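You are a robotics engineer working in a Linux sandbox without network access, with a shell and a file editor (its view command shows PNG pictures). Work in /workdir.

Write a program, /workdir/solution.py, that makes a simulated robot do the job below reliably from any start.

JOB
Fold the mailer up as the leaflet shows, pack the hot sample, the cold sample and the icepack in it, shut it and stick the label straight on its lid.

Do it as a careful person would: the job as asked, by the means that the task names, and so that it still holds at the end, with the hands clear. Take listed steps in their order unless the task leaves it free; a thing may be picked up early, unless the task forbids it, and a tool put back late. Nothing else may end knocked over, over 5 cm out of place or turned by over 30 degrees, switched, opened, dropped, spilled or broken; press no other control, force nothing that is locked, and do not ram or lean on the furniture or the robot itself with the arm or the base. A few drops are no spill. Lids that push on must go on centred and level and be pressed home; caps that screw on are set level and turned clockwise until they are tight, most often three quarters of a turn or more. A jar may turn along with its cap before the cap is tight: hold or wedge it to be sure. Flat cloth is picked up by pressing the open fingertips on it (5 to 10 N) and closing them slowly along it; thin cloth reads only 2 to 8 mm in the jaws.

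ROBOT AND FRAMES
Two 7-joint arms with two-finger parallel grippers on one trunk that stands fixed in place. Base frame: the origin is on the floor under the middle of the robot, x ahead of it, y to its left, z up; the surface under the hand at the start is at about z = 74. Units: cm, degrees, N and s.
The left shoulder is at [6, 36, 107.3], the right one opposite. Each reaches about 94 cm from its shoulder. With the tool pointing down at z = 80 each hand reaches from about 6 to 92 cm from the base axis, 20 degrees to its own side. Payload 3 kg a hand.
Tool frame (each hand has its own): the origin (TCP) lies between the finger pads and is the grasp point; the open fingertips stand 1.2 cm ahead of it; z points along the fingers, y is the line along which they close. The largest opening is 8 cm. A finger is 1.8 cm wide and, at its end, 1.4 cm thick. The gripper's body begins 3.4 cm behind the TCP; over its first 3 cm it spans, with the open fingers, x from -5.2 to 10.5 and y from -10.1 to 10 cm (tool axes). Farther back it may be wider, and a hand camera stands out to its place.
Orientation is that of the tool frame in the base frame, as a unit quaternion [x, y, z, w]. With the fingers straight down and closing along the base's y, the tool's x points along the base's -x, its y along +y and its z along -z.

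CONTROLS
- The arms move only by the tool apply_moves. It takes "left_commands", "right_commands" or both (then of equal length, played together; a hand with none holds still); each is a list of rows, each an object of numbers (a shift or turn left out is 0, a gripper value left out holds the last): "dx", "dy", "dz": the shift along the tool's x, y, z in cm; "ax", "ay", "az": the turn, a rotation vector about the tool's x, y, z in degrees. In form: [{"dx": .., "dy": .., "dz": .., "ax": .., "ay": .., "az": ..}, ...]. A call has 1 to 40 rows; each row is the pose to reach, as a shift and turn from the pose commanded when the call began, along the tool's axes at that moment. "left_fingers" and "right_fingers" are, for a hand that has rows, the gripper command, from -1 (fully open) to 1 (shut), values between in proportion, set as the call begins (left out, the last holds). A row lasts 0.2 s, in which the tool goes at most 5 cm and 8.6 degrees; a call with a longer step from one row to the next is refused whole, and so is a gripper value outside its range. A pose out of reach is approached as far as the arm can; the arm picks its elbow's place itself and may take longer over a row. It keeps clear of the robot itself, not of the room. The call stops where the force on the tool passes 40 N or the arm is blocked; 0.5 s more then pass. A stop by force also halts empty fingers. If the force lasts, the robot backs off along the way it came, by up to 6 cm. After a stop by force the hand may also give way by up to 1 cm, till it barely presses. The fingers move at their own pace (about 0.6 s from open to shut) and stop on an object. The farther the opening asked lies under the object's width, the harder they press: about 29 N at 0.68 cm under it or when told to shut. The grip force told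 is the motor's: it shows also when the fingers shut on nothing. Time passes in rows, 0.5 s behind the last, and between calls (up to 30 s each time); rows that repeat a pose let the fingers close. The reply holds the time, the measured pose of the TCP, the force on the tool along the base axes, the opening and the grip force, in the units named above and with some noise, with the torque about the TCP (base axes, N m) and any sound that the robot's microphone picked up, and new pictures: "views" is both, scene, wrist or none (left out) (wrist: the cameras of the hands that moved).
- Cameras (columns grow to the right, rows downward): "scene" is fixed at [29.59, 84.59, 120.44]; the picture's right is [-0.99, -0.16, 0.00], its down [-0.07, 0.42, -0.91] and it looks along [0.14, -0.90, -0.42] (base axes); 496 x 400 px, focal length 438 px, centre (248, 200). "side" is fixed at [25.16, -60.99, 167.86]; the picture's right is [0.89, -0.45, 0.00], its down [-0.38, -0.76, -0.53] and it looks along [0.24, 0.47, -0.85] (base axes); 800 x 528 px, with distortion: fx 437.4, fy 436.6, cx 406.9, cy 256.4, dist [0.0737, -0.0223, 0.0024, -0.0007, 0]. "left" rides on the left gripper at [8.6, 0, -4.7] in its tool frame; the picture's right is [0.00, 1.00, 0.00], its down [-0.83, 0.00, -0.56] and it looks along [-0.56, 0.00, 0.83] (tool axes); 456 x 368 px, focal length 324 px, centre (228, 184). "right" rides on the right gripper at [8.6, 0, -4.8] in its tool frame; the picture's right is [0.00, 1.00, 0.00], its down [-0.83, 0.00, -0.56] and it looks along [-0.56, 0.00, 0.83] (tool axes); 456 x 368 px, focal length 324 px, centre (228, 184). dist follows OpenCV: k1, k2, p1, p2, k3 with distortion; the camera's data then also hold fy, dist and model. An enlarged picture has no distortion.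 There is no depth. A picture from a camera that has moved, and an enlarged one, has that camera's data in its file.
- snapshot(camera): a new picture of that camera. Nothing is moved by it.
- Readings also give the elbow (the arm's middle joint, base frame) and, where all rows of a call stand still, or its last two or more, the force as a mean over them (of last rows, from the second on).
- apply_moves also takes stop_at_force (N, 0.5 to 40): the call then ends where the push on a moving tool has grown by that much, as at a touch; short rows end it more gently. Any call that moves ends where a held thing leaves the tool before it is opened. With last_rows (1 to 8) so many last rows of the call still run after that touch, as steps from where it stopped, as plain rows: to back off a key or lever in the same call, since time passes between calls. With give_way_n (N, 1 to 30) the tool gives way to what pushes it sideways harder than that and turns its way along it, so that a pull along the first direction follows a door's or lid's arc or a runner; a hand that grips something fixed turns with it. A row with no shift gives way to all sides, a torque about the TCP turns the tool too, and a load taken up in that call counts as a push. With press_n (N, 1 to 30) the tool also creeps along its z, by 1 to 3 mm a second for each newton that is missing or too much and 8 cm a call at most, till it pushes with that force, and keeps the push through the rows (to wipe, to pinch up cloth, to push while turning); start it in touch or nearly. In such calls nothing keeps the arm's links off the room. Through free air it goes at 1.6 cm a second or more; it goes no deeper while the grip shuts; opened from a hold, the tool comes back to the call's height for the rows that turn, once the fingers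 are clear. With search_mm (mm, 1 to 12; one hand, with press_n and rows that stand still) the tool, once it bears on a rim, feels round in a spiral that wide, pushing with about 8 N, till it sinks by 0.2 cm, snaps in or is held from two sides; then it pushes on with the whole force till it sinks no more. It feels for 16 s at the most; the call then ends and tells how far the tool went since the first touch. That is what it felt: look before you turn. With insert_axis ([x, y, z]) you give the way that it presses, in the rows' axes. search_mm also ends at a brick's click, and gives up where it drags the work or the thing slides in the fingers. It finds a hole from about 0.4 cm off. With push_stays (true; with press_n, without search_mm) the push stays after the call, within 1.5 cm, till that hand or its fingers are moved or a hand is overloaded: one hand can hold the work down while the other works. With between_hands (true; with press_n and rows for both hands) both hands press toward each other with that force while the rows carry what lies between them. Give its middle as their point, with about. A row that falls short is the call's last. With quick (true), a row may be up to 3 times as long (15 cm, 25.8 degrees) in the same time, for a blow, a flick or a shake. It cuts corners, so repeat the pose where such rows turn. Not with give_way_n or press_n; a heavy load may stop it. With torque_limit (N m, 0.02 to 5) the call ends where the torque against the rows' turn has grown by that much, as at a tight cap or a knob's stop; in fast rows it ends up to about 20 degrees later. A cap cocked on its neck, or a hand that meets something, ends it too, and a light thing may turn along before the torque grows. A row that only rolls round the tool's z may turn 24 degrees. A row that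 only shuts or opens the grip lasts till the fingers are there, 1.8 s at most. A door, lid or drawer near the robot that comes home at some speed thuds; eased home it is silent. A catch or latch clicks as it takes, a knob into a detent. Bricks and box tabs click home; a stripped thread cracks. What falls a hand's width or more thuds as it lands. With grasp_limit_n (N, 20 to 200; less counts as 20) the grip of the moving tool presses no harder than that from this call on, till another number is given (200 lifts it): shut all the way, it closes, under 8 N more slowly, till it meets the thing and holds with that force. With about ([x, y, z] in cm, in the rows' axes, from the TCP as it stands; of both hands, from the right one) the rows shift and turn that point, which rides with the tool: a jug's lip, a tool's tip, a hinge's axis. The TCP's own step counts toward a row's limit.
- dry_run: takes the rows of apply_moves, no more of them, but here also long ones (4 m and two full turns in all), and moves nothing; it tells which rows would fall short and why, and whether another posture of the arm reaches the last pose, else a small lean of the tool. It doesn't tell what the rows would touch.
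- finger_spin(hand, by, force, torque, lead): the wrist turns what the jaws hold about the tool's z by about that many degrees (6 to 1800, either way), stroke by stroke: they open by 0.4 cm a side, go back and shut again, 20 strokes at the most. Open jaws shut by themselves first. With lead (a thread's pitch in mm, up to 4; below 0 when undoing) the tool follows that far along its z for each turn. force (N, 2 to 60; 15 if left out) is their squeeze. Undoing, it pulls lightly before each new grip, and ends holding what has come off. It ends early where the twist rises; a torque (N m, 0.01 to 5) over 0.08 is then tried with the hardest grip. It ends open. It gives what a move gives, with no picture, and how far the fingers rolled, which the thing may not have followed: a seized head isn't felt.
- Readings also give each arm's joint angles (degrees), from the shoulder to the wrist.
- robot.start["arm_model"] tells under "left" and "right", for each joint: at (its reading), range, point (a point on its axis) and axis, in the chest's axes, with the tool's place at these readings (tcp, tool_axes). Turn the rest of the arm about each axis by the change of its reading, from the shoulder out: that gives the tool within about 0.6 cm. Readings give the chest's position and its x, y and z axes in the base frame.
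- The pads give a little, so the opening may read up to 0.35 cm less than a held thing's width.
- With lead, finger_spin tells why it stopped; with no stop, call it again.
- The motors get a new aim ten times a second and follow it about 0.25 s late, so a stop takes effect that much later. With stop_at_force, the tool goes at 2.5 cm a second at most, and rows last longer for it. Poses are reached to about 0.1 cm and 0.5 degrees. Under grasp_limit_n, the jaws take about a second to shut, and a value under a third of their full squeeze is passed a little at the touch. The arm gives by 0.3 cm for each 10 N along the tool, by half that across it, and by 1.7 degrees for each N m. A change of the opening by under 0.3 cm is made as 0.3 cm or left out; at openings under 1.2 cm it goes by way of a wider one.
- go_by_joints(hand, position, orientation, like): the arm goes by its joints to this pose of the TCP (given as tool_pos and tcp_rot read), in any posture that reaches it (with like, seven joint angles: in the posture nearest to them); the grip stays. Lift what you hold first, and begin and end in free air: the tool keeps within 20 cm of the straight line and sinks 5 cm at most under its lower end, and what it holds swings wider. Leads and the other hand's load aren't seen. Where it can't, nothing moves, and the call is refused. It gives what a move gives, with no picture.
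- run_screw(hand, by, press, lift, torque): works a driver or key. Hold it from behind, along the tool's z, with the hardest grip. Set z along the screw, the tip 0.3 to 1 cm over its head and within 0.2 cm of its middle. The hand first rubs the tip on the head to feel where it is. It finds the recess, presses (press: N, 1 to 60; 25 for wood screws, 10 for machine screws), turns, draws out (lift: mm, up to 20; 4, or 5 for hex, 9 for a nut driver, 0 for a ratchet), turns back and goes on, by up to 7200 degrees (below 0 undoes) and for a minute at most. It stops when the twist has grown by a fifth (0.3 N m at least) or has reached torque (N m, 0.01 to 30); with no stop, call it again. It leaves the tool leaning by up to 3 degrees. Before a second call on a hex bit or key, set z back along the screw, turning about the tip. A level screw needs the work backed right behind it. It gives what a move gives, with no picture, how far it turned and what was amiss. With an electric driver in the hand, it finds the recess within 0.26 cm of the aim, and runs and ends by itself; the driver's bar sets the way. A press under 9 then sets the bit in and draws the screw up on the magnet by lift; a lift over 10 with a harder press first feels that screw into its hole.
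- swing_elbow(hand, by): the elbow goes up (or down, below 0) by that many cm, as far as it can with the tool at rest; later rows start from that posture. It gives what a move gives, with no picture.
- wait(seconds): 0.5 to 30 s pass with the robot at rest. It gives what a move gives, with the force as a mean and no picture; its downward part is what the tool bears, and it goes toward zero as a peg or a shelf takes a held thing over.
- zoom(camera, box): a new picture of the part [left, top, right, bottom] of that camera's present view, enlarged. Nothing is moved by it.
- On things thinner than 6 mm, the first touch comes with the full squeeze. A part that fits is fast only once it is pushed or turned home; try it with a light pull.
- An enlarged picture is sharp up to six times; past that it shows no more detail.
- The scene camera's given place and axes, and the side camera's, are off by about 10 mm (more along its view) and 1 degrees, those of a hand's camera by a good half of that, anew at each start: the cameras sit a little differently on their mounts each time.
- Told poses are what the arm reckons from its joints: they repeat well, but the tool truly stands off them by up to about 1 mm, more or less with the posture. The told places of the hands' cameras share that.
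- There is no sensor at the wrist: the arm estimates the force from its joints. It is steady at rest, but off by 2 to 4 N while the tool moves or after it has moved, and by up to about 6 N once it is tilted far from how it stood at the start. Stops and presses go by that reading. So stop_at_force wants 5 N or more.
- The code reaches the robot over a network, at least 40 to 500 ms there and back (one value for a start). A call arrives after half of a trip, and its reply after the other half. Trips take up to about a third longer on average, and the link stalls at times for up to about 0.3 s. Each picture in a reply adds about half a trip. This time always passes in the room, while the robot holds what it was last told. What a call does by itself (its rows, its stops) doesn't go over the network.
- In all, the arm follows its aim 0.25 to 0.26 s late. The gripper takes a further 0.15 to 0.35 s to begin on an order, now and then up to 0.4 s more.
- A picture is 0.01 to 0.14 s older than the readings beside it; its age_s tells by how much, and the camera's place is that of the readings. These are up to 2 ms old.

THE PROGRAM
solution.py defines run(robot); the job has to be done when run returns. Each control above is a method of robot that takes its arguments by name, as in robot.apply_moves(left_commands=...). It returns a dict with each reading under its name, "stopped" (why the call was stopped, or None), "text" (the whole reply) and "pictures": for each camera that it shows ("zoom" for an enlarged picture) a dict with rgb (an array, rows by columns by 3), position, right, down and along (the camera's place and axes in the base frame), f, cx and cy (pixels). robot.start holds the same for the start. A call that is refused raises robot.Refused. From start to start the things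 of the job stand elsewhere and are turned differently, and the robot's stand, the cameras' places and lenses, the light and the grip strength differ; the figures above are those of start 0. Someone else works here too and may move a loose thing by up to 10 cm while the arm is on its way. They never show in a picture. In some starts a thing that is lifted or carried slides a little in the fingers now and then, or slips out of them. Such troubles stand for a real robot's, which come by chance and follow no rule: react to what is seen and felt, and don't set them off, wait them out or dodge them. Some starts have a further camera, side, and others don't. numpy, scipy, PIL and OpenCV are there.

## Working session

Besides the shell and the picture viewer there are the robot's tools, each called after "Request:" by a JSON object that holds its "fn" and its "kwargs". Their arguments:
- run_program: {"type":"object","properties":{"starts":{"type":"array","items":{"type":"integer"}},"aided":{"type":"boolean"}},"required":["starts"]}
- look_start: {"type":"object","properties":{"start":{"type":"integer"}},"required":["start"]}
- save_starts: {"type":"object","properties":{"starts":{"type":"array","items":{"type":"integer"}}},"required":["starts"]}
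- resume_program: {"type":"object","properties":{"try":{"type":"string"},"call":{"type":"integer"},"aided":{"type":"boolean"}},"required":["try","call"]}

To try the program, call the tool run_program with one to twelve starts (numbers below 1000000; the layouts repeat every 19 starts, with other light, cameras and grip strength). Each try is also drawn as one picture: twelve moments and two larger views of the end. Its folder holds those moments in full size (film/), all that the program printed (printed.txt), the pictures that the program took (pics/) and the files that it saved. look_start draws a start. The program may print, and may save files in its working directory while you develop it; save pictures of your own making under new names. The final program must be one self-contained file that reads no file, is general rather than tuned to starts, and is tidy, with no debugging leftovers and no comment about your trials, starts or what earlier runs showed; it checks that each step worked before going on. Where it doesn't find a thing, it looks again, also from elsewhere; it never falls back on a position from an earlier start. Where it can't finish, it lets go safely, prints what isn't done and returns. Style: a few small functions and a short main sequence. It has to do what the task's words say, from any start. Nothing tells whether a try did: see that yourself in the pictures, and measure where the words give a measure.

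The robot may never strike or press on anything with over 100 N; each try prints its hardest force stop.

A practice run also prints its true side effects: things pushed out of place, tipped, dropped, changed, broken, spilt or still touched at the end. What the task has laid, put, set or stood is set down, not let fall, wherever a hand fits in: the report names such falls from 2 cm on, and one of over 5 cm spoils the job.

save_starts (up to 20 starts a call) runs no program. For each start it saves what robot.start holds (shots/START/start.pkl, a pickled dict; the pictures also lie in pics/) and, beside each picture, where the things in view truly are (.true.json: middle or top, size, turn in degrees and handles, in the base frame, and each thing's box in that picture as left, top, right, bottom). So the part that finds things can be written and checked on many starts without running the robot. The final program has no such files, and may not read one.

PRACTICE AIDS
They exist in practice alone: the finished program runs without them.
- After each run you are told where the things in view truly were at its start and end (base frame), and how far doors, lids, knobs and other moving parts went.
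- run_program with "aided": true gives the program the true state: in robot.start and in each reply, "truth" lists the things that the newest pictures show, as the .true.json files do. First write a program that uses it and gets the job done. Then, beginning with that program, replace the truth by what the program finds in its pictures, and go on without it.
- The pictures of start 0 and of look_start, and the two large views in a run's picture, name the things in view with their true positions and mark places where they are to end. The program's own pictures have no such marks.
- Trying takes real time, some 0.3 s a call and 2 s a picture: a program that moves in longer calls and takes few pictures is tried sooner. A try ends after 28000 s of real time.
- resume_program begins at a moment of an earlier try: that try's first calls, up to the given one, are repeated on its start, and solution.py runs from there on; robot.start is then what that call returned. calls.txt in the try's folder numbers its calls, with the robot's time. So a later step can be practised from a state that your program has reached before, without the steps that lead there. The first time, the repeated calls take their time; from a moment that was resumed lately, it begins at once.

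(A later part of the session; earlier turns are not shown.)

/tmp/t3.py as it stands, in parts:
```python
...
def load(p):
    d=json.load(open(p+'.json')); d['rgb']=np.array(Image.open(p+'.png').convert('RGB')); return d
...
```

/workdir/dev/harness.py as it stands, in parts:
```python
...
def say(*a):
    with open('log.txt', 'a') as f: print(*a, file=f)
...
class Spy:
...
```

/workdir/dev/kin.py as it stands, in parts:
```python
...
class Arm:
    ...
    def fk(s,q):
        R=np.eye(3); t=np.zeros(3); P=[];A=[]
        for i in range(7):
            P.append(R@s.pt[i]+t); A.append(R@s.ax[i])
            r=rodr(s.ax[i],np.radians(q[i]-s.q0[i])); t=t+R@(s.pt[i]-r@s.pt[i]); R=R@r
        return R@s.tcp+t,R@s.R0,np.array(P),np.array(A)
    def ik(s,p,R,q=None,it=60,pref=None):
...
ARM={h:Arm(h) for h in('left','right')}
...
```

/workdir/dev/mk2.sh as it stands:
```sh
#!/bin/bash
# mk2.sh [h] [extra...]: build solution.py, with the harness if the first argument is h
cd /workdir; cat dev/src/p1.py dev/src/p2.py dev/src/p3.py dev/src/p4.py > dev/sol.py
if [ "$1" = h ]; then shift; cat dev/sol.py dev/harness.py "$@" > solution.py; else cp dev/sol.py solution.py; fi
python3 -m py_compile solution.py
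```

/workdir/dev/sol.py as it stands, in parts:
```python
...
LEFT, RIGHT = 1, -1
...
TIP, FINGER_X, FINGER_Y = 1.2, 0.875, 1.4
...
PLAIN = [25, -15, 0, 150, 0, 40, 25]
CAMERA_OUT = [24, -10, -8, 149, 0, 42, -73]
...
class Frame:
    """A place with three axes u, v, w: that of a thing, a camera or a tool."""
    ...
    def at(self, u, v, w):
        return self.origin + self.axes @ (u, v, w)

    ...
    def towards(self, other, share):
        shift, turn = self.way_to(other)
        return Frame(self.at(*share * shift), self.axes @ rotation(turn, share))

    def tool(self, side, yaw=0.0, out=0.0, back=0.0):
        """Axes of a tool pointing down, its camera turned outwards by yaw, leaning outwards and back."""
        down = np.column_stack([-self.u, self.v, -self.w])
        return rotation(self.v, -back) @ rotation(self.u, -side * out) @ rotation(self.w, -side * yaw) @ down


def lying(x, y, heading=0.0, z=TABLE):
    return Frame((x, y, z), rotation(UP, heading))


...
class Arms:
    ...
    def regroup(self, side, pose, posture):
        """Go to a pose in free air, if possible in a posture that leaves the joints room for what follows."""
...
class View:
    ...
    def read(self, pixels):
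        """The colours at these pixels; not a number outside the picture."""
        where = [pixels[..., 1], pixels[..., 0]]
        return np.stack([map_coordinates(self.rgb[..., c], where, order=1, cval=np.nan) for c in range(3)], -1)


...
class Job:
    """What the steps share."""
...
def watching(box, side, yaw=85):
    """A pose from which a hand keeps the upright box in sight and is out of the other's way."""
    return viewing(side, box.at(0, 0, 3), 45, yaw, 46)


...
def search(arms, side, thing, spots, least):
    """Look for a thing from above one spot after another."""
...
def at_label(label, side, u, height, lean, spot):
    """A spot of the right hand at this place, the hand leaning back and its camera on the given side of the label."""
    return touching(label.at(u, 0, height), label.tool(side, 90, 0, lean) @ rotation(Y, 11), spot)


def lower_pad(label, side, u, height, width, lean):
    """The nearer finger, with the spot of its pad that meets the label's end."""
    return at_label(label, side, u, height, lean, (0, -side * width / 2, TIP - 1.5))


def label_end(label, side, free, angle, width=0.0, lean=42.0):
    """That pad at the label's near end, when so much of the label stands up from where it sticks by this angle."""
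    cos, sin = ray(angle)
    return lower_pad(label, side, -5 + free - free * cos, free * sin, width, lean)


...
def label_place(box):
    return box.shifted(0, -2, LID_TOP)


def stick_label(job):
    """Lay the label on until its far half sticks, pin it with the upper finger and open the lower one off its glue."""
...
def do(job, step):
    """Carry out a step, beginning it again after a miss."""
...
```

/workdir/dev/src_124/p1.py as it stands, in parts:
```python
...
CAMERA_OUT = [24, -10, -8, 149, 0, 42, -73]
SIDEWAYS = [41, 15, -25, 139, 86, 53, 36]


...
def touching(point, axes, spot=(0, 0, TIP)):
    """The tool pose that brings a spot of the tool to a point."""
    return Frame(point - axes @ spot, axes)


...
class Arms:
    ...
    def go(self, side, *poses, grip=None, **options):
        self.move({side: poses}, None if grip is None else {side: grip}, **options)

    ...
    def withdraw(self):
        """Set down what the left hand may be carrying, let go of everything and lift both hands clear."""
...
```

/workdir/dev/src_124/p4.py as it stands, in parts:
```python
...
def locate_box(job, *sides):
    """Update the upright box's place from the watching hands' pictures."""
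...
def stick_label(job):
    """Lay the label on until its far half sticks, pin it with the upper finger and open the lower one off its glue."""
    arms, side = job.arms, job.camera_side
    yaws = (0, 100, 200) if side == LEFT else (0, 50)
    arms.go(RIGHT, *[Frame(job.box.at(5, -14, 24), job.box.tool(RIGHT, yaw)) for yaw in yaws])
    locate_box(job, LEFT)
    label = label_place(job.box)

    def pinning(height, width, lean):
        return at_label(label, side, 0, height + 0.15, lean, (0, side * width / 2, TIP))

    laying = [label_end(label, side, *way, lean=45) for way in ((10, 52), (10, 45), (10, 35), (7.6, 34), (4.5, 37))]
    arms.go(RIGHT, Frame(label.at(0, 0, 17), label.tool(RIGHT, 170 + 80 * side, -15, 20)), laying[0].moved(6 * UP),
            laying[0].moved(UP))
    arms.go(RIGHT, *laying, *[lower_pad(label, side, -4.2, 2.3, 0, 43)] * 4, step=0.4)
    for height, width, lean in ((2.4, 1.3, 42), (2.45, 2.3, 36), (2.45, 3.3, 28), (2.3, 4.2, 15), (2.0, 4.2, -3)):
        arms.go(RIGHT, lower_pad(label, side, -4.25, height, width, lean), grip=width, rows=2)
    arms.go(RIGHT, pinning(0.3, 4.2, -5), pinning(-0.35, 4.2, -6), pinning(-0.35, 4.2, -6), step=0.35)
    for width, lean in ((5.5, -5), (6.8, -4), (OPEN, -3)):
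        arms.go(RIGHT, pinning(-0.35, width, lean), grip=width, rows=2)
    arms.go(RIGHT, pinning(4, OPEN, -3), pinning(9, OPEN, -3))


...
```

```bash
cd /workdir; cat > dev/e75.py <<'E'

WATCH = ()
def run(robot):
    spy = Spy(robot); job = spy.job = Job(spy); arms = job.arms
    job.box = lying(46.3, -3.8, 3); job.attempt = 0
    globals()['locate_box'] = lambda job, *s: None
    arms.regroup(LEFT, watching(job.box, LEFT), CAMERA_OUT)
    arms.regroup(RIGHT, Frame(job.box.at(0, -30, 28), job.box.tool(RIGHT)), PLAIN)
    try:
        do(job, peel_label); say('side', job.camera_side)
        stick_label(job)
    except Trouble as e:
        print('FAILED', e)
E
dev/mk2.sh h dev/e75.py; cat dev/kin.py | head -80
```

```text
import numpy as np,pickle
from scipy.spatial.transform import Rotation as Rot
S=pickle.load(open('/workdir/shots/0/start.pkl','rb'))
AM=S['arm_model']; CH=np.array([0,0,107.3])
def rodr(a,t):
    K=np.array([[0,-a[2],a[1]],[a[2],0,-a[0]],[-a[1],a[0],0]]); return np.eye(3)+np.sin(t)*K+(1-np.cos(t))*K@K
class Arm:
    def __init__(s,h):
        m=AM[h]; s.h=h; s.q0=np.array(m['at']); s.lim=np.array(m['range']); s.pt=np.array(m['point'])+CH
        s.ax=np.array(m['axis']); s.ax/=np.linalg.norm(s.ax,axis=1)[:,None]; s.tcp=np.array(m['tcp'])+CH; s.R0=np.array(m['tool_axes']).T
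    def fk(s,q):
        R=np.eye(3); t=np.zeros(3); P=[];A=[]
        for i in range(7):
            P.append(R@s.pt[i]+t); A.append(R@s.ax[i])
            r=rodr(s.ax[i],np.radians(q[i]-s.q0[i])); t=t+R@(s.pt[i]-r@s.pt[i]); R=R@r
        return R@s.tcp+t,R@s.R0,np.array(P),np.array(A)
    def ik(s,p,R,q=None,it=60,pref=None):
        q=(s.q0 if q is None else np.array(q,float)).copy(); mid=s.lim.mean(1); half=(s.lim[:,1]-s.lim[:,0])/2
        for k in range(it):
            pp,RR,P,A=s.fk(q)
            e=np.r_[(p-pp)/30,Rot.from_matrix(R@RR.T).as_rotvec()]
            J=np.vstack([np.cross(A,pp-P).T/30,A.T])
            Ji=J.T@np.linalg.inv(J@J.T+1e-4*np.eye(6))
            x=(q-mid)/half; g=-0.5*x**7
            if pref is not None: g=g+0.05*np.radians(pref-q)
            d=Ji@e+(np.eye(7)-Ji@J)@g*(1 if k<it-8 else 0)
            d*=min(1,0.3/(np.abs(d).max()+1e-9))
            q=np.clip(q+np.degrees(d),s.lim[:,0],s.lim[:,1])
        pp,RR,P,A=s.fk(q)
        return q,np.linalg.norm(p-pp)+np.degrees(Rot.from_matrix(R@RR.T).magnitude())*0.3,min((q-s.lim[:,0]).min(),(s.lim[:,1]-q).min())
ARM={h:Arm(h) for h in('left','right')}
if __name__=='__main__':
    np.set_printoptions(precision=1,suppress=True,linewidth=200)
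    print(ARM['right'].fk([31.0, -0.3, 12.4, 137.3, 24.0, 70.9, 29.5])[:3])
    print(ARM['left'].fk([-78.1, -96.3, 78.9, 125.5, 82.8, 110.3, 118.7])[0])
    exec(open('/workdir/dev/lib0.py').read()); exec(open('/workdir/dev/lib1.py').read())
    np.set_printoptions(precision=0,suppress=True,linewidth=200)
    a=ARM['right']
    for x in (35,45,55):
      for nm,ax in (('toward robot',[0,-1,0]),('away',[0,1,0]),('to own side',[1,0,0]),('to other side',[-1,0,0])):
        out=[]
        q=None
        for lean in (0,20,40,60,80):
            R=rot(ax,lean)@frame(-Z,x=[-1,0,0]); q,e,mg=a.ik(np.array([x,0,80.]),R,q); out.append(f'{lean}:{e:.1f}/{mg:.0f}')
        print(x,nm,out,q)
```

Request:
{"fn": "run_program", "kwargs": {"starts": [69], "aided": true}}

```text
start 69: the program ran to its end; ended at 55 s after 32 calls; force stops 0; side effects: none; picture: runs/126_start69/film.png
truly, at the start (base frame, cm): mailer middle [52.4, -16.1, 74.1], turned -83.0 degrees; hot sample middle [49.0, 26.9, 75.2], turned -117.0 degrees; mailer inside top [52.8, -16.0, 74.3], turned -83.0 degrees; cold sample middle [55.9, 23.8, 75.2], turned -114.0 degrees; icepack middle [62.7, 20.6, 75.2], turned -111.0 degrees; label middle [58.8, -52.1, 81.5], turned -65.0 degrees; sample tray middle [55.9, 23.8, 74.4], turned -114.0 degrees; mailer left inner wall middle [50.1, 4.2, 74.1], turned to 0.0 degrees (shut 90.0, open 0.0); mailer left back ear middle [59.9, -2.5, 74.1], turned to 0.0 degrees (shut 90.0, open 0.0); mailer left wall top middle [50.5, 0.8, 74.1], turned to 0.0 degrees (shut 90.0, open 0.0); mailer left lid wing middle [69.0, -2.6, 74.1], turned to 0.0 degrees (shut 90.0, open 0.0); mailer left outer wall middle [50.9, -2.7, 74.1], turned to -0.0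 degrees (shut 90.0, open 0.0); mailer right back ear middle [62.7, -27.6, 74.1], turned to 0.0 degrees (shut 90.0, open 0.0); mailer right outer wall middle [54.0, -29.5, 74.1], turned to -0.0 degrees (shut 90.0, open 0.0); mailer right wall top middle [54.4, -33.0, 74.1], turned to 0.0 degrees (shut 90.0, open 0.0); mailer right inner wall middle [54.8, -36.4, 74.1], turned to 0.0 degrees (shut 90.0, open 0.0)
truly, at the end (base frame, cm): mailer middle [52.4, -16.1, 74.1], turned -83.0 degrees; hot sample middle [49.0, 26.9, 75.2], turned -117.0 degrees; mailer inside top [52.8, -16.0, 74.3], turned -83.0 degrees; cold sample middle [55.9, 23.8, 75.2], turned -114.0 degrees; icepack middle [62.7, 20.6, 75.2], turned -111.0 degrees; label middle [38.0, -5.9, 80.3], turned -88.0 degrees; mailer left front ear middle [42.1, -4.6, 74.1], turned to -0.0 degrees (shut 90.0, open 0.0); mailer left outer wall middle [50.9, -2.7, 74.1], turned to -0.0 degrees (shut 90.0, open 0.0); mailer front wall middle [43.5, -17.1, 74.1], turned to 0.0 degrees (shut 90.0, open 0.0); mailer left wall top middle [50.5, 0.8, 74.1], turned to 0.0 degrees (shut 90.0, open 0.0); mailer left inner wall middle [50.1, 4.2, 74.1], turned to -0.0 degrees (shut 90.0, open 0.0); mailer left back ear middle [59.9, -2.5, 74.1], turned to 0.0 degrees (shut 90.0, open 0.0); mailer back wall middle [61.4, -15.0, 74.1], turned to -0.0 degrees (shut 90.0, open 0.0); mailer right front ear middle [45.0, -29.6, 74.1], turned to -0.0 degrees (shut 90.0, open 0.0); mailer right outer wall middle [54.0, -29.5, 74.1], turned to -0.0 degrees (shut 90.0, open 0.0); mailer left lid wing middle [69.0, -2.6, 74.1], turned to 0.0 degrees (shut 90.0, open 0.0)
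truly, parts that move: mailer left inner wall turns from 90 (shut) to 0 (open) degrees: 0 at the start, 0 to 0 on the way, -0 at the end; mailer left back ear turns from 90 (shut) to 0 (open) degrees: 0 at the start, 0 to 0 on the way, 0 at the end; mailer left wall top turns from 90 (shut) to 0 (open) degrees: 0 at the start, 0 to 0 on the way, 0 at the end; mailer left lid wing turns from 90 (shut) to 0 (open) degrees: 0 at the start, 0 to 0 on the way, 0 at the end; mailer left outer wall turns from 90 (shut) to 0 (open) degrees: -0 at the start, -0 to -0 on the way, -0 at the end; mailer right back ear turns from 90 (shut) to 0 (open) degrees: 0 at the start, 0 to 0 on the way, 0 at the end; mailer right outer wall turns from 90 (shut) to 0 (open) degrees: -0 at the start, -0 to -0 on the way, -0 at the end; mailer right wall top turns from 90 (shut) to 0 (open) degrees: 0 at the start, 0 to 0 on the way, 0 at the end
FAILED out of reach, approached as far as the arm can: row 1 (row 1: joint 5, 6 at its end (1 is at the shoulder); short by 3.8 cm and 3.0 degrees)
```

```bash
cd /workdir; cat runs/126_start69/log.txt | sed -e 's/L F\[[^]]*\] o[0-9./]* //' | cut -c1-300; cat dev/layouts.py | head -40
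```

```text
  1 t=3.0 regroup:230 L* F[0, 0, 0] o7.99/0 q[21, -24, -1, 148, 13, 52, -73] e38 R F[0, 0, -3] o7.99/0  box[  6.1 -12.3   0.1] 4.0 tilt0  
  2 t=4.5 regroup:230 R* F[1, 0, 0] o7.99/0 q[23, -20, -20, 147, -8, 52, 6] e-40  box[  6.1 -12.3   0.1] 4.0 tilt0  
  3 t=5.9 search:570 peel_label:1176 R* F[1, 0, 0] o7.99/0 q[19, 9, -26, 102, 1, 98, -8] e-35  box[  6.1 -12.3   0.1] 4.0 tilt0 LAB[58.8, -52.1, 81.5]/-65.0/0 
   find label [ 59.55 -53.04  25.  ] 0.85 err[ 0.75 -0.94  0.  ]
  5 t=9.3 peel_label:1181 R* F[-2, 1, -1] o4.4/0 q[-4, 21, -28, 132, 83, 50, -37] e-41  box[  6.1 -12.3   0.1] 4.0 tilt0 LAB[58.8, -52.1, 81.5]/-65.0/0 
   find label [ 59.16 -52.66  27.  ] 0.62 err[ 0.36 -0.56  2.  ]
  7 t=10.6 peel_label:1186 R* F[-2, -3, 1] o4.4/0 q[-3, 26, -24, 129, 88, 49, -39] e-41  box[  6.1 -12.3   0.1] 4.0 tilt0 LAB[58.8, -52.1, 81.5]/-65.0/0 
  8 t=12.4 peel_label:1187 R* F[-2, -2, -3] o4.4/0 q[-3, 24, -25, 130, 86, 48, -37] e-40  box[  6.1 -12.3   0.1] 4.0 tilt0 LAB[58.9, -52.1, 82.3]/-65.0/0 
  9 t=14.2 peel_label:1189 R* F[-1, -1, -1] o2.81/0 q[-3, 24, -25, 130, 86, 48, -37] e-41  box[  6.1 -12.3   0.1] 4.0 tilt0 LAB[59.0, -52.0, 82.5]/-65.0/0 
  10 t=15.9 peel_label:1189 R* F[-1, 0, -1] o1.29/0 q[-3, 24, -25, 131, 86, 49, -37] e-40  box[  6.1 -12.3   0.1] 4.0 tilt0 LAB[59.2, -51.9, 82.7]/-65.0/0 
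  11 t=17.7 peel_label:1189 R* F[0, -2, -1] o0.04/27 q[-3, 24, -25, 131, 86, 49, -38] e-41  box[  6.1 -12.3   0.1] 4.0 tilt0 LAB[59.4, -51.8, 82.9]/-65.0/4 
  12 t=20.9 peel_label:1190 R* F[-2, -1, -3] o0.04/27 q[0, 17, -26, 130, 79, 47, -28] e-40  box[  6.1 -12.3   0.1] 4.0 tilt0 LAB[60.4, -51.3, 86.0]/-65.0/54 
  13 t=22.6 peel_label:1191 R* F[-5, -1, -1] o0.04/27 q[1, 13, -26, 130, 75, 46, -21] e-39  box[  6.1 -12.3   0.1] 4.0 tilt0 LAB[61.9, -50.6, 89.8]/-65.0/54 
  15 t=24.4 peel_label:1194 R* F[-1, -2, -2] o0.04/27 q[4, 16, -28, 112, 35, 65, -9] e-39  box[  6.1 -12.3   0.1] 4.0 tilt0 LAB[62.2, -49.9, 95.4]/-35.0/71 
side 1
  16 t=31.8 stick_label:1207 R* F[1, 0, 0] o0.04/27 q[29, -2, -7, 135, 0, 47, -181] e-33  box[  6.1 -12.3   0.1] 4.0 tilt0 LAB[52.2, -17.4, 93.4]/-157.0/90 
  17 t=35.2 stick_label:1215 R* F[-3, 1, -2] o0.04/27 q[39, 7, -3, 141, -136, 18, -108] e-29  box[  6.1 -12.3   0.1] 4.0 tilt0 LAB[48.1, -4.6, 85.7]/-87.0/53 
  18 t=40.8 stick_label:1217 R* F[-2, 2, -1] o0.04/27 q[39, 15, 1, 143, -143, 24, -98] e-26  box[  6.1 -12.3   0.1] 4.0 tilt0 LAB[45.1, -4.7, 79.1]/-87.0/54 
  19 t=41.7 stick_label:1219 R* F[-2, 1, -2] o1.33/0 q[39, 15, 0, 142, -142, 22, -99] e-26  box[  6.1 -12.3   0.1] 4.0 tilt0 LAB[45.0, -4.7, 79.2]/-87.0/54 
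  20 t=42.7 stick_label:1219 R* F[-2, 1, -1] o2.33/0 q[37, 16, -1, 138, -140, 14, -102] e-26  box[  6.1 -12.3   0.1] 4.0 tilt0 LAB[44.6, -4.7, 79.0]/-87.0/59 
  21 t=43.7 stick_label:1219 R* F[-2, 1, 0] o3.33/0 q[38, 18, -6, 134, -132, 3, -112] e-26  box[  6.1 -12.3   0.1] 4.0 tilt0 LAB[44.4, -4.8, 78.7]/-87.0/62 
  22 t=44.7 stick_label:1219 R* F[0, 1, -2] o4.25/0 q[60, 28, -34, 125, -122, -21, -115] e-20  box[  6.1 -12.3   0.1] 4.0 tilt0 LAB[44.4, -4.7, 78.7]/-88.0/62 
  23 t=46.2 stick_label:1219 R* F[-1, -1, 0] o4.25/0 q[30, 35, 1, 108, -163, -33, -75] e-23  box[  6.1 -12.3   0.1] 4.0 tilt0 LAB[44.4, -4.8, 78.6]/-87.0/62 !!['right hand out of reach, approached as far as the arm can: row 3 (row 3: joint 5, 6 at its end (1 is at the shoulder); short by 0.1 cm and 
  24 t=46.9 stick_label:1220 R* F[0, -1, -2] o4.25/0 q[30, 35, 1, 108, -163, -33, -75] e-23  box[  6.1 -12.3   0.1] 4.0 tilt0 LAB[44.3, -4.8, 78.5]/-87.0/61 !!['right hand out of reach, approached as far as the arm can: row 1 (row 1: joint 5, 6 at its end (1 is at the shoulder); short by 0.4 cm and 
  25 t=47.7 stick_label:1220 L* F[1, 0, 0] o7.99/0 q[21, -24, -1, 148, 13, 52, -72] e38 R* F[0, -1, -2] o4.25/0 q[30, 35, 1, 108, -163, -33, -75] e-23  box[  6.1 -12.3   0.1] 4.0 tilt0 LAB[44.3, -4.8, 78.5]/-87.0/61 !!['right hand out of reach, approached as far as the arm can: row 1 (row 1: joint 5
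  26 t=48.5 stick_label:1220 L* F[0, 0, 0] o7.99/0 q[21, -24, -1, 148, 14, 52, -72] e38 R* F[0, 0, 0] o4.25/0 q[30, 35, 2, 108, -163, -33, -76] e-23  box[  6.1 -12.3   0.1] 4.0 tilt0 LAB[44.3, -4.8, 78.5]/-88.0/61 !!['right hand out of reach, approached as far as the arm can: row 1 (row 1: joint 5, 
  27 t=49.3 stick_label:1220 L* F[-1, 1, 0] o7.99/0 q[21, -24, -1, 147, 13, 52, -73] e38 R* F[2, -1, 0] o4.25/0 q[30, 35, 2, 108, -163, -33, -76] e-23  box[  6.1 -12.3   0.1] 4.0 tilt0 LAB[44.2, -4.8, 78.4]/-87.0/60 !!['right hand out of reach, approached as far as the arm can: row 1 (row 1: joint 5
  28 t=50.2 stick_label:1222 R* F[2, -2, 0] o5.55/0 q[29, 36, 2, 108, -162, -33, -77] e-24  box[  6.1 -12.3   0.1] 4.0 tilt0 LAB[44.0, -5.0, 78.3]/-87.0/53 !!['right hand out of reach, approached as far as the arm can: row 2 (row 2: joint 5, 6 at its end (1 is at the shoulder); short by 0.1 cm and 4
  29 t=51.7 stick_label:1222 R* F[2, -1, -1] o6.85/0 q[28, 36, 3, 109, -162, -33, -77] e-24  box[  6.1 -12.3   0.1] 4.0 tilt0 LAB[43.0, -5.1, 78.3]/-88.0/52 
  30 t=53.2 stick_label:1222 R* F[1, -1, -1] o7.99/0 q[29, 34, 3, 111, -162, -31, -77] e-24  box[  6.1 -12.3   0.1] 4.0 tilt0 LAB[41.8, -5.1, 78.2]/-88.0/51 
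  31 t=54.0 stick_label:1223 R* F[1, -1, -2] o7.99/0 q[29, 30, 2, 113, -162, -33, -76] e-25  box[  6.1 -12.3   0.1] 4.0 tilt0 LAB[38.0, -5.4, 80.1]/-88.0/96 !!['right hand out of reach, approached as far as the arm can: row 1 (row 1: joint 5, 6 at its end (1 is at the shoulder); short by 1.3 cm and 
  32 t=54.8 stick_label:1223 L* F[0, 0, -1] o7.99/0 q[21, -24, -1, 148, 13, 52, -73] e38 R* F[0, -1, -2] o7.99/0 q[30, 29, 2, 113, -162, -33, -76] e-25  box[  6.1 -12.3   0.1] 4.0 tilt0 LAB[38.1, -5.9, 80.3]/-88.0/94 !!['right hand out of reach, approached as far as the arm can: row 1 (row 1: joint 
import pickle,json,glob,numpy as np,cv2
img=np.full((4*330,5*330,3),255,np.uint8)
def rect(c,s,yaw):
    a=np.radians(yaw); R=np.array([[np.cos(a),-np.sin(a)],[np.sin(a),np.cos(a)]])
    return np.array([c[:2]+R@np.array([i*s[0]/2,j*s[1]/2]) for i,j in((1,1),(1,-1),(-1,-1),(-1,1))])
half=[(-12.2,0),(-12.2,13),(-10.3,15.35),(-6.15,15.35),(-5.95,10.3),(-5.95,16.6),(-5.3,23.3),(5.3,23.3),(5.95,16.6),(5.95,10.3),(6.15,15.35),(10.3,15.35),(12,10),(12.3,9.2),(17,14.5),(20.9,14.5),(22.75,9.2),(23.7,8.65),(29.3,8.65)]
out=np.array(half+[(u,-v) for u,v in half[::-1]])
for i in range(19):
    th={}
    for f in glob.glob(f'shots/{i}/pics/*.true.json'):
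        for t in json.load(open(f))['things']: th[t['name']]=t
    ox,oy=(i%5)*330,(i//5)*330
    px=lambda P:np.array([[ox+165-2.5*p[1],oy+320-2.9*p[0]*2.5/2.9] for p in P],np.int32)
    cv2.rectangle(img,(ox,oy),(ox+329,oy+329),(200,200,200)); cv2.putText(img,str(i),(ox+5,oy+20),0,0.7,(0,0,0),2)
    for x in range(20,100,20): cv2.polylines(img,[px([(x,-60),(x,60)])],0,(225,225,225))
    for y in range(-60,61,20): cv2.polylines(img,[px([(10,y),(100,y)])],0,(225,225,225))
    m=th['mailer']; a=np.radians(m['yaw']+90); R=np.array([[np.cos(a),-np.sin(a)],[np.sin(a),np.cos(a)]])
    B=np.array(m['centre'][:2])+out@R.T
    cv2.polylines(img,[px(B)],1,(200,80,0),2)
    line=f"{i}: box {m['centre'][:2]} psi {m['yaw']+90:.0f} minx {B[:,0].min():.1f}"
    t=th.get('sample tray')
    if t: Q=rect(np.array(t['centre']),t['size'],t['yaw']); cv2.polylines(img,[px(Q)],1,(0,150,0),2); line+=f" tray ymin {Q[:,1].min():.0f} at x {Q[Q[:,1].argmin(),0]:.0f} xmin {Q[:,0].min():.0f}"
    t=th.get('label')
    if t:
        a=np.radians(t['yaw']); c=np.array(t['centre'][:2])+3.35*np.array([-np.sin(a),np.cos(a)])
        Q=rect(c,(12,11.8),t['yaw']); cv2.polylines(img,[px(Q)],1,(0,0,0),2); cv2.polylines(img,[px(rect(np.array(t['centre']),t['size'],t['yaw']))],1,(0,0,255),1); line+=f" feeder ymax {Q[:,1].max():.0f} x {Q[:,0].min():.0f}..{Q[:,0].max():.0f}"
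    t=th.get('sample box leaflet')
    if t:
        Q=rect(np.array(t['centre']),(t['size'][0],t['size'][1]) if 'size' in t else (36,10),t['yaw']); cv2.polylines(img,[px(Q)],1,(150,0,150),2); line+=f" leaflet {t['centre']} {t.get('size')} {t['yaw']}"
    print(line)
cv2.imwrite('/tmp/lay.png',img)
```

```bash
cd /workdir; python3 - <<'E'
import glob,re
for f in sorted(glob.glob('runs/1[01]*/log.txt')+glob.glob('runs/09*/log.txt')):
    L=[l for l in open(f) if 'stick_label' in l and ' R* ' in l]
    if len(L)<8: continue
    qs=[eval(re.search(r'R\* F\[[^]]*\] o\S+ q(\[[^]]*\])',l)[1]) for l in L]
    st=[l for l in open(f) if l.startswith('STEP 14')]
    print(f[5:-8], 'q7',qs[0][6], 'q5/q6', ' '.join(f'{q[4]}/{q[5]}' for q in qs[1:10]), st[0].strip()[-22:] if st else '')
E
echo; python3 - <<'E'
# all logged calls with small joint margins in recent full runs, by step function
import glob,re,collections,numpy as np,pickle
S=pickle.load(open('/workdir/shots/0/start.pkl','rb'))
lim={h[0].upper():np.array(S['arm_model'][h]['range']) for h in('left','right')}
worst=collections.defaultdict(lambda:[99,None,99,None,0])
for f in sorted(glob.glob('/workdir/runs/1[01]*/log.txt')+glob.glob('/workdir/runs/12[0-3]*/log.txt')):
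    for l in open(f):
        m=re.match(r'\s+\d+ t=\S+ (\w+):\d+ ?(\w*)',l)
        if not m: continue
        for h,q in re.findall(r'([LR])\* F\[[^]]*\] o\S+ q(\[[^]]*\])',l):
            q=np.array(eval(q)); mg=np.minimum(q-lim[h][:,0],lim[h][:,1]-q); k=(m[1],h); w=worst[k]; w[4]+=1
            if mg.min()<w[0]: w[0],w[1]=mg.min(),(mg.argmin()+1,f[14:-8])
            if q[5]<w[2]: w[2],w[3]=q[5],f[14:-8]
for k,w in sorted(worst.items(),key=lambda kw:kw[1][2]):
    if w[0]<8 or w[2]<20: print(k,w)
E
```

```text
095_start13 q7 30 q5/q6 -103/30 -111/36 -20/28 -18/31 -19/30 -20/28 -21/27 -13/32 
095_start14 q7 31 q5/q6 -107/28 -116/34 -18/27 -16/30 -17/28 -18/27 -18/25 -10/30 
096_start12 q7 -176 q5/q6 -128/20 -135/28 -32/33 -36/38 -40/38 -44/37 -45/36 -44/51 .8), np.float64(-1.8))
096_start16 q7 -25 q5/q6 -84/42 -91/43 -20/29 -18/31 -18/30 -19/28 -20/27 -5/39 6.2), np.float64(0.4))
097_start0 q7 -176 q5/q6 -125/22 -133/29 -37/23 -42/28 -46/28 -52/28 -53/26 -48/41 .0), np.float64(-0.3))
097_start1 q7 -25 q5/q6 -85/40 -91/42 -22/41 -19/43 -20/42 -21/40 -22/39 -13/50 .9), np.float64(-1.8))
097_start2 q7 -173 q5/q6 -122/22 -129/29 -34/22 -39/27 -43/26 -48/26 -49/24 -47/40 6.5), np.float64(0.5))
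097_start7 q7 -24 q5/q6 -82/41 -88/42 -21/42 -19/44 -20/43 -21/42 -22/40 -13/51 5.9), np.float64(1.3))
099_start9 q7 -24 q5/q6 -84/43 -90/44 -24/42 -21/44 -22/43 -23/42 -24/41 -14/51 6.3), np.float64(0.2))
100_start1 q7 -26 q5/q6 -86/41 -92/42 -22/40 -20/42 -20/41 -21/39 -22/38 -12/50 .1), np.float64(-2.2))
100_start13 q7 -25 q5/q6 -85/40 -91/40 -18/40 -16/42 -17/40 -18/39 -19/38 -11/50 .0), np.float64(-2.0))
100_start14 q7 -29 q5/q6 -89/39 -96/41 -22/38 -20/41 -21/40 -22/38 -23/37 -12/48 .4), np.float64(-4.7))
100_start15 q7 -24 q5/q6 -82/42 -89/43 -22/42 -20/44 -21/43 -22/42 -23/41 -14/52 6.2), np.float64(0.2))
100_start17 q7 -175 q5/q6 -126/20 -134/28 -37/22 -42/28 -47/27 -52/28 -53/26 -48/41 .9), np.float64(-1.2))
100_start18 q7 -23 q5/q6 -82/42 -88/43 -21/42 -19/44 -20/43 -21/41 -22/40 -13/51 6.0), np.float64(0.2))
100_start3 q7 -24 q5/q6 -83/41 -90/42 -22/42 -20/44 -20/42 -22/42 -23/40 -14/51 5.7), np.float64(0.6))
100_start4 q7 -24 q5/q6 -84/42 -90/44 -24/42 -22/45 -23/43 -24/42 -25/41 -14/51 6.1), np.float64(0.1))
100_start5 q7 -23 q5/q6 -82/42 -88/43 -22/42 -20/44 -21/43 -22/42 -22/40 -13/51 5.9), np.float64(0.6))
111_start19 q7 -173 q5/q6 -120/22 -128/30 -34/22 -39/27 -44/27 -49/26 -50/25 -44/39 5.8), np.float64(1.0))
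111_start20 q7 -27 q5/q6 -86/39 -93/40 -21/40 -19/43 -20/41 -21/40 -22/39 -13/50 .8), np.float64(-2.0))
111_start21 q7 -174 q5/q6 -121/23 -129/30 -33/21 -38/26 -43/26 -48/26 -49/24 -47/40 5.8), np.float64(0.3))
111_start25 q7 -175 q5/q6 -124/20 -132/28 -37/24 -42/29 -47/29 -52/29 -53/28 -47/42 6.8), np.float64(0.2))
111_start27 q7 -172 q5/q6 -120/23 -128/30 -34/21 -39/26 -44/26 -49/26 -50/24 -46/39 5.9), np.float64(0.8))
111_start28 q7 -24 q5/q6 -85/42 -91/44 -24/42 -22/44 -23/43 -24/42 -25/40 -14/51 5.5), np.float64(0.6))
111_start29 q7 -24 q5/q6 -82/41 -89/43 -22/42 -20/44 -21/42 -21/41 -22/40 -13/51 5.8), np.float64(0.4))
111_start30 q7 -23 q5/q6 -82/41 -88/42 -21/42 -19/44 -20/42 -20/42 -22/40 -13/51 6.3), np.float64(0.1))
111_start31 q7 -176 q5/q6 -127/22 -134/29 -37/21 -41/26 -46/26 -51/26 -52/24 -49/41 .3), np.float64(-2.3))
111_start35 q7 -24 q5/q6 -83/42 -89/44 -23/42 -21/44 -22/43 -23/41 -24/40 -14/51 5.6), np.float64(0.3))
111_start37 q7 -23 q5/q6 -82/42 -88/43 -21/42 -19/44 -20/42 -21/41 -22/40 -12/51 5.6), np.float64(0.4))
114_start1 q7 -26 q5/q6 -86/41 -92/42 -22/39 -19/42 -20/40 -21/39 -22/38 -12/49 .9), np.float64(-2.7))
114_start41 q7 -23 q5/q6 -82/42 -88/43 -22/42 -19/44 -20/42 -21/41 -22/40 -13/51 5.4), np.float64(0.5))
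114_start44 q7 -172 q5/q6 -120/22 -128/29 -35/23 -40/27 -44/27 -49/27 -51/25 -44/39 6.6), np.float64(0.5))
115_start44 q7 -172 q5/q6 -119/23 -126/30 -34/21 -39/26 -43/26 -48/26 -49/24 -44/38 
117_start44 q7 -172 q5/q6 -119/23 -121/24 -122/25 -123/27 -125/29 -127/30 -110/10 -34/22 -39/26 
118_start44 q7 -172 q5/q6 -119/23 -127/30 -127/30 -126/31 -127/30 -127/30 -126/31 -127/30 -123/22 
119_start44 q7 -172 q5/q6 -119/23 -126/28 -126/26 -120/18 -109/9 -59/3 -34/22 -39/26 -44/26 

('pinch_front_wall', 'L') [np.float64(14.0), (np.int64(4), '100_start4'), np.int64(-19), '100_start5', 96]
('pinch', 'L') [np.float64(14.0), (np.int64(4), '100_start4'), np.int64(-19), '100_start5', 132]
('stand_up', 'L') [np.float64(24.0), (np.int64(6), '111_start20'), np.int64(-9), '111_start20', 50]
('make_room', 'L') [np.float64(16.0), (np.int64(4), '100_start4'), np.int64(1), '100_start4', 106]
('feel', 'L') [np.float64(6.0), (np.int64(4), '111_start21'), np.int64(1), '106_start11', 94]
('stick_label', 'R') [np.float64(0.0), (np.int64(7), '111_start21'), np.int64(2), '118_start44', 261]
('draw_away', 'L') [np.float64(21.0), (np.int64(4), '107_start11'), np.int64(2), '107_start11', 9]
('peel_label', 'R') [np.float64(9.0), (np.int64(4), '100_start4'), np.int64(3), '100_start13', 208]
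('crease_wing', 'L') [np.float64(21.0), (np.int64(5), '100_start14'), np.int64(4), '100_start14', 200]
('pick_up', 'L') [np.float64(3.0), (np.int64(4), '111_start19'), np.int64(4), '111_start19', 353]
('raise_walls', 'L') [np.float64(12.0), (np.int64(4), '112_start21'), np.int64(5), '112_start21', 106]
('pack', 'L') [np.float64(12.0), (np.int64(4), '100_start11'), np.int64(5), '100_start14', 167]
('shove', 'R') [np.float64(20.0), (np.int64(4), '111_start19'), np.int64(6), '111_start19', 229]
('shove', 'L') [np.float64(17.0), (np.int64(7), '111_start19'), np.int64(7), '100_start4', 229]
('crease_wing', 'R') [np.float64(23.0), (np.int64(5), '111_start19'), np.int64(7), '100_start15', 200]
('fold_back_ear', 'L') [np.float64(28.0), (np.int64(4), '100_start10'), np.int64(8), '100_start10', 78]
('fold_front_ear', 'R') [np.float64(9.0), (np.int64(4), '100_start14'), np.int64(9), '100_start1', 52]
('put_in', 'L') [np.float64(11.0), (np.int64(4), '100_start3'), np.int64(9), '100_start4', 263]
('let_go', 'L') [np.float64(12.0), (np.int64(4), '100_start3'), np.int64(10), '100_start11', 77]
('fold_front_ear', 'L') [np.float64(15.0), (np.int64(4), '100_start11'), np.int64(12), '111_start29', 50]
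('withdraw', 'R') [np.float64(16.0), (np.int64(4), '100_start10'), np.int64(14), '101_start10', 68]
('crease_tuck', 'R') [np.float64(28.0), (np.int64(5), '100_start14'), np.int64(15), '100_start14', 125]
('fold_back_ear', 'R') [np.float64(24.0), (np.int64(4), '100_start14'), np.int64(16), '100_start14', 79]
('withdraw', 'L') [np.float64(14.0), (np.int64(4), '111_start37'), np.int64(17), '108_start11', 68]
('reach_down', 'L') [np.float64(20.0), (np.int64(4), '120_start41'), np.int64(17), '120_start41', 68]
('take_hold', 'R') [np.float64(13.0), (np.int64(4), '100_start1'), np.int64(19), '100_start10', 81]
('take_hold', 'L') [np.float64(25.0), (np.int64(4), '100_start3'), np.int64(19), '100_start14', 150]
('swing_flap_over', 'R') [np.float64(2.0), (np.int64(4), '100_start14'), np.int64(24), '100_start14', 150]
('swing_flap_over', 'L') [np.float64(2.0), (np.int64(4), '100_start4'), np.int64(24), '100_start14', 150]
```

```bash
cd /workdir; cat > /tmp/k1.py <<'E'
import sys; sys.path.insert(0,'/workdir/dev')
from kin import *
exec(open('/workdir/dev/sol.py').read())
np.set_printoptions(precision=0,suppress=True,linewidth=200)
a=ARM['right']
box=lying(46.3,-3.8,3); label=label_place(box)
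for side in (1,-1):
  hover=Frame(label.at(0, 0, 17), label.tool(RIGHT, 170 + 80 * side, -15, 20))
  print('side',side)
  for q1,q2 in ((35,5),(0,10),(-15,12),(-30,15),(-40,20),(-45,28)):
    pref=np.array([q1,q2,40-q1,135,-70,35,-170 if side==1 else -20.])
    q,e,mg=a.ik(hover.origin,hover.axes,pref,it=40)
    out=[]; q0=q.copy(); el=a.fk(q)[2][3]; m6=99; m7=99
    path=[hover.towards(label_end(label,side,10,52,lean=45),s) for s in np.linspace(0,1,6)]+[lower_pad(label,side,-4.25,2.3,4.2,l) for l in range(45,-8,-3)]+[at_label(label,side,0,9,-3,(0,side*4,TIP))]
    for p in path:
        q,e,mg=a.ik(p.origin,p.axes,q,it=9); m6=min(m6,q[5]); m7=min(m7,mg)
    print(q0,'elbow',el,'min q6',round(m6),'margin',round(m7),'end',q,a.fk(q)[2][3])
E
python3 /tmp/k1.py
```

```text
side 1
[  37.   -1.    6.  137.  -36.   44. -182.] elbow [ 12. -31. 139.] min q6 -6 margin 6 end [ -53.   44.   85.  142.  -51.   44. -202.] [ 26. -49. 130.]
[   1.   -1.   42.  137.  -35.   44. -183.] elbow [ 11. -30. 139.] min q6 6 margin 8 end [ -53.   46.   85.  141.  -53.   45. -201.] [ 26. -49. 129.]
[ -13.   -2.   55.  137.  -34.   43. -183.] elbow [ 11. -30. 139.] min q6 11 margin 9 end [ -53.   47.   86.  141.  -55.   46. -200.] [ 27. -50. 128.]
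[ -46.   27.   93.  134.  -61.   62. -166.] elbow [ 21. -40. 136.] min q6 23 margin 11 end [ -53.   52.   86.  141.  -59.   50. -197.] [ 28. -51. 126.]
[ -45.   33.   94.  133.  -66.   68. -164.] elbow [ 24. -42. 134.] min q6 26 margin 12 end [ -53.   53.   87.  140.  -60.   51. -197.] [ 28. -52. 126.]
[ -45.   35.   94.  133.  -67.   69. -163.] elbow [ 24. -43. 133.] min q6 27 margin 12 end [ -53.   54.   87.  140.  -60.   51. -197.] [ 28. -52. 126.]
side -1
[ 35.  -1.   7. 137. -36.  44. -22.] elbow [ 12. -31. 139.] min q6 27 margin 32 end [ 14.   7.  27. 135. -14.  48. -42.] [ 16. -30. 138.]
[ -2.  -1.  44. 137. -35.  44. -23.] elbow [ 11. -30. 139.] min q6 37 margin 31 end [-25.  17.  66. 134. -28.  52. -31.] [ 20. -34. 137.]
[-19.  -2.  61. 137. -34.  43. -23.] elbow [ 11. -30. 139.] min q6 38 margin 31 end [-34.  28.  76. 133. -40.  58. -23.] [ 24. -38. 134.]
[-42. -12.  84. 138. -19.  39. -33.] elbow [  7. -26. 138.] min q6 -5 margin 22 end [-79. -13. 121. 135.   6.  47. -56.] [ 11. -24. 137.]
[-49.  14.  93. 135. -51.  53. -12.] elbow [ 17. -36. 138.] min q6 42 margin 31 end [-36.  33.  79. 132. -45.  62. -20.] [ 26. -40. 133.]
[-48.  17.  93. 135. -54.  55. -11.] elbow [ 18. -37. 138.] min q6 44 margin 31 end [-36.  34.  79. 132. -46.  62. -19.] [ 26. -40. 133.]
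```

```bash
cd /workdir; python3 - <<'E'
import re
p='dev/src/p4.py'; s=open(p).read()
old='''    yaws = (0, 100, 200) if side == LEFT else (0, 50)
    arms.go(RIGHT, *[Frame(job.box.at(5, -14, 24), job.box.tool(RIGHT, yaw)) for yaw in yaws])
    locate_box(job, LEFT)
'''
new='''    yaws = (0, 100, 200) if side == LEFT else (0, 50)
    arms.go(RIGHT, *[Frame(job.box.at(5, -14, 24), job.box.tool(RIGHT, yaw)) for yaw in yaws])
    if side == LEFT:
        arms.regroup(RIGHT, arms.aim[RIGHT], ELBOW_OUT)
    locate_box(job, LEFT)
'''
assert old in s; open(p,'w').write(s.replace(old,new))
p='dev/src/p1.py'; s=open(p).read()
old='''SIDEWAYS = [41, 15, -25, 139, 86, 53, 36]
'''
new=old+'''# With the right elbow out and the camera turned inwards, the wrist stays bent one way however the hand leans back.
ELBOW_OUT = [-40, 35, 80, 134, -45, 60, -160]
'''
assert old in s; open(p,'w').write(s.replace(old,new))
E
cat > dev/e76.py <<'E'

WATCH = ()
def run(robot):
    spy = Spy(robot); job = spy.job = Job(spy); arms = job.arms; job.attempt = 0
    globals()['locate_box'] = lambda job, *s: None
    for side, (x, y, h) in [(1, (46.3, -3.8, 3)), (1, (46, -10, 5)), (1, (46, 6, -5)), (1, (50, -6, 6)), (-1, (46, -10, 5)), (-1, (46, 6, -5))]:
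        job.box = lying(x, y, h); job.camera_side = side; say('CASE', side, x, y, h)
        arms.regroup(LEFT, watching(job.box, LEFT), CAMERA_OUT)
        arms.regroup(RIGHT, Frame(job.box.at(0, -30, 28), job.box.tool(RIGHT)), PLAIN)
        try:
            stick_label(job)
            arms.regroup(RIGHT, touching(label_place(job.box).at(3.3, 0, 9), job.box.tool(RIGHT, 90)), CAMERA_OUT)
        except Trouble as e:
            print('FAILED', side, x, y, h, e); arms.withdraw()
E
dev/mk2.sh h dev/e76.py
```

```text
(no output)
```

Request:
{"fn": "run_program", "kwargs": {"starts": [69], "aided": true}}

```text
start 69: the program ran to its end; ended at 226 s after 100 calls; force stops 0; side effects: none; picture: runs/127_start69/film.png
truly, at the start (base frame, cm): mailer middle [52.4, -16.1, 74.1], turned -83.0 degrees; hot sample middle [49.0, 26.9, 75.2], turned -117.0 degrees; mailer inside top [52.8, -16.0, 74.3], turned -83.0 degrees; cold sample middle [55.9, 23.8, 75.2], turned -114.0 degrees; icepack middle [62.7, 20.6, 75.2], turned -111.0 degrees; label middle [58.8, -52.1, 81.5], turned -65.0 degrees; sample tray middle [55.9, 23.8, 74.4], turned -114.0 degrees; mailer left inner wall middle [50.1, 4.2, 74.1], turned to 0.0 degrees (shut 90.0, open 0.0); mailer left back ear middle [59.9, -2.5, 74.1], turned to 0.0 degrees (shut 90.0, open 0.0); mailer left wall top middle [50.5, 0.8, 74.1], turned to 0.0 degrees (shut 90.0, open 0.0); mailer left lid wing middle [69.0, -2.6, 74.1], turned to 0.0 degrees (shut 90.0, open 0.0); mailer left outer wall middle [50.9, -2.7, 74.1], turned to -0.0 degrees (shut 90.0, open 0.0); mailer right back ear middle [62.7, -27.6, 74.1], turned to 0.0 degrees (shut 90.0, open 0.0); mailer right outer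 wall middle [54.0, -29.5, 74.1], turned to -0.0 degrees (shut 90.0, open 0.0); mailer right wall top middle [54.4, -33.0, 74.1], turned to 0.0 degrees (shut 90.0, open 0.0); mailer right inner wall middle [54.8, -36.4, 74.1], turned to 0.0 degrees (shut 90.0, open 0.0)
truly, at the end (base frame, cm): mailer middle [52.4, -16.1, 74.1], turned -83.0 degrees; hot sample middle [49.0, 26.9, 75.2], turned -117.0 degrees; mailer inside top [52.8, -16.0, 74.3], turned -83.0 degrees; cold sample middle [55.9, 23.8, 75.2], turned -114.0 degrees; icepack middle [62.7, 20.6, 75.2], turned -111.0 degrees; label middle [58.8, -52.1, 81.5], turned -65.0 degrees; mailer left inner wall middle [50.1, 4.2, 74.1], turned to 0.0 degrees (shut 90.0, open 0.0); mailer left wall top middle [50.5, 0.8, 74.1], turned to 0.0 degrees (shut 90.0, open 0.0); mailer left outer wall middle [50.9, -2.7, 74.1], turned to -0.0 degrees (shut 90.0, open 0.0); mailer left front ear middle [42.1, -4.6, 74.1], turned to -0.0 degrees (shut 90.0, open 0.0); mailer left back ear middle [59.9, -2.5, 74.1], turned to 0.0 degrees (shut 90.0, open 0.0); mailer left lid wing middle [69.0, -2.6, 74.1], turned to 0.0 degrees (shut 90.0, open 0.0); sample tray middle [55.9, 23.8, 74.4], turned -114.0 degrees; mailer front wall middle [43.5, -17.1, 74.1], turned to 0.0 degrees (shut 90.0, open 0.0); mailer back wall middle [61.4, -15.0, 74.1], turned to -0.0 degrees (shut 90.0, open 0.0); mailer lid middle [70.3, -14.0, 74.1], turned to -0.0 degrees (shut 90.0, open 0.0)
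truly, parts that move: mailer left inner wall turns from 90 (shut) to 0 (open) degrees: 0 at the start, 0 to 0 on the way, 0 at the end; mailer left back ear turns from 90 (shut) to 0 (open) degrees: 0 at the start, 0 to 0 on the way, 0 at the end; mailer left wall top turns from 90 (shut) to 0 (open) degrees: 0 at the start, 0 to 0 on the way, 0 at the end; mailer left lid wing turns from 90 (shut) to 0 (open) degrees: 0 at the start, 0 to 0 on the way, 0 at the end; mailer left outer wall turns from 90 (shut) to 0 (open) degrees: -0 at the start, -0 to -0 on the way, -0 at the end; mailer right back ear turns from 90 (shut) to 0 (open) degrees: 0 at the start, 0 to 0 on the way, 0 at the end; mailer right outer wall turns from 90 (shut) to 0 (open) degrees: -0 at the start, -0 to -0 on the way, -0 at the end; mailer right wall top turns from 90 (shut) to 0 (open) degrees: 0 at the start, 0 to 0 on the way, 0 at the end
```

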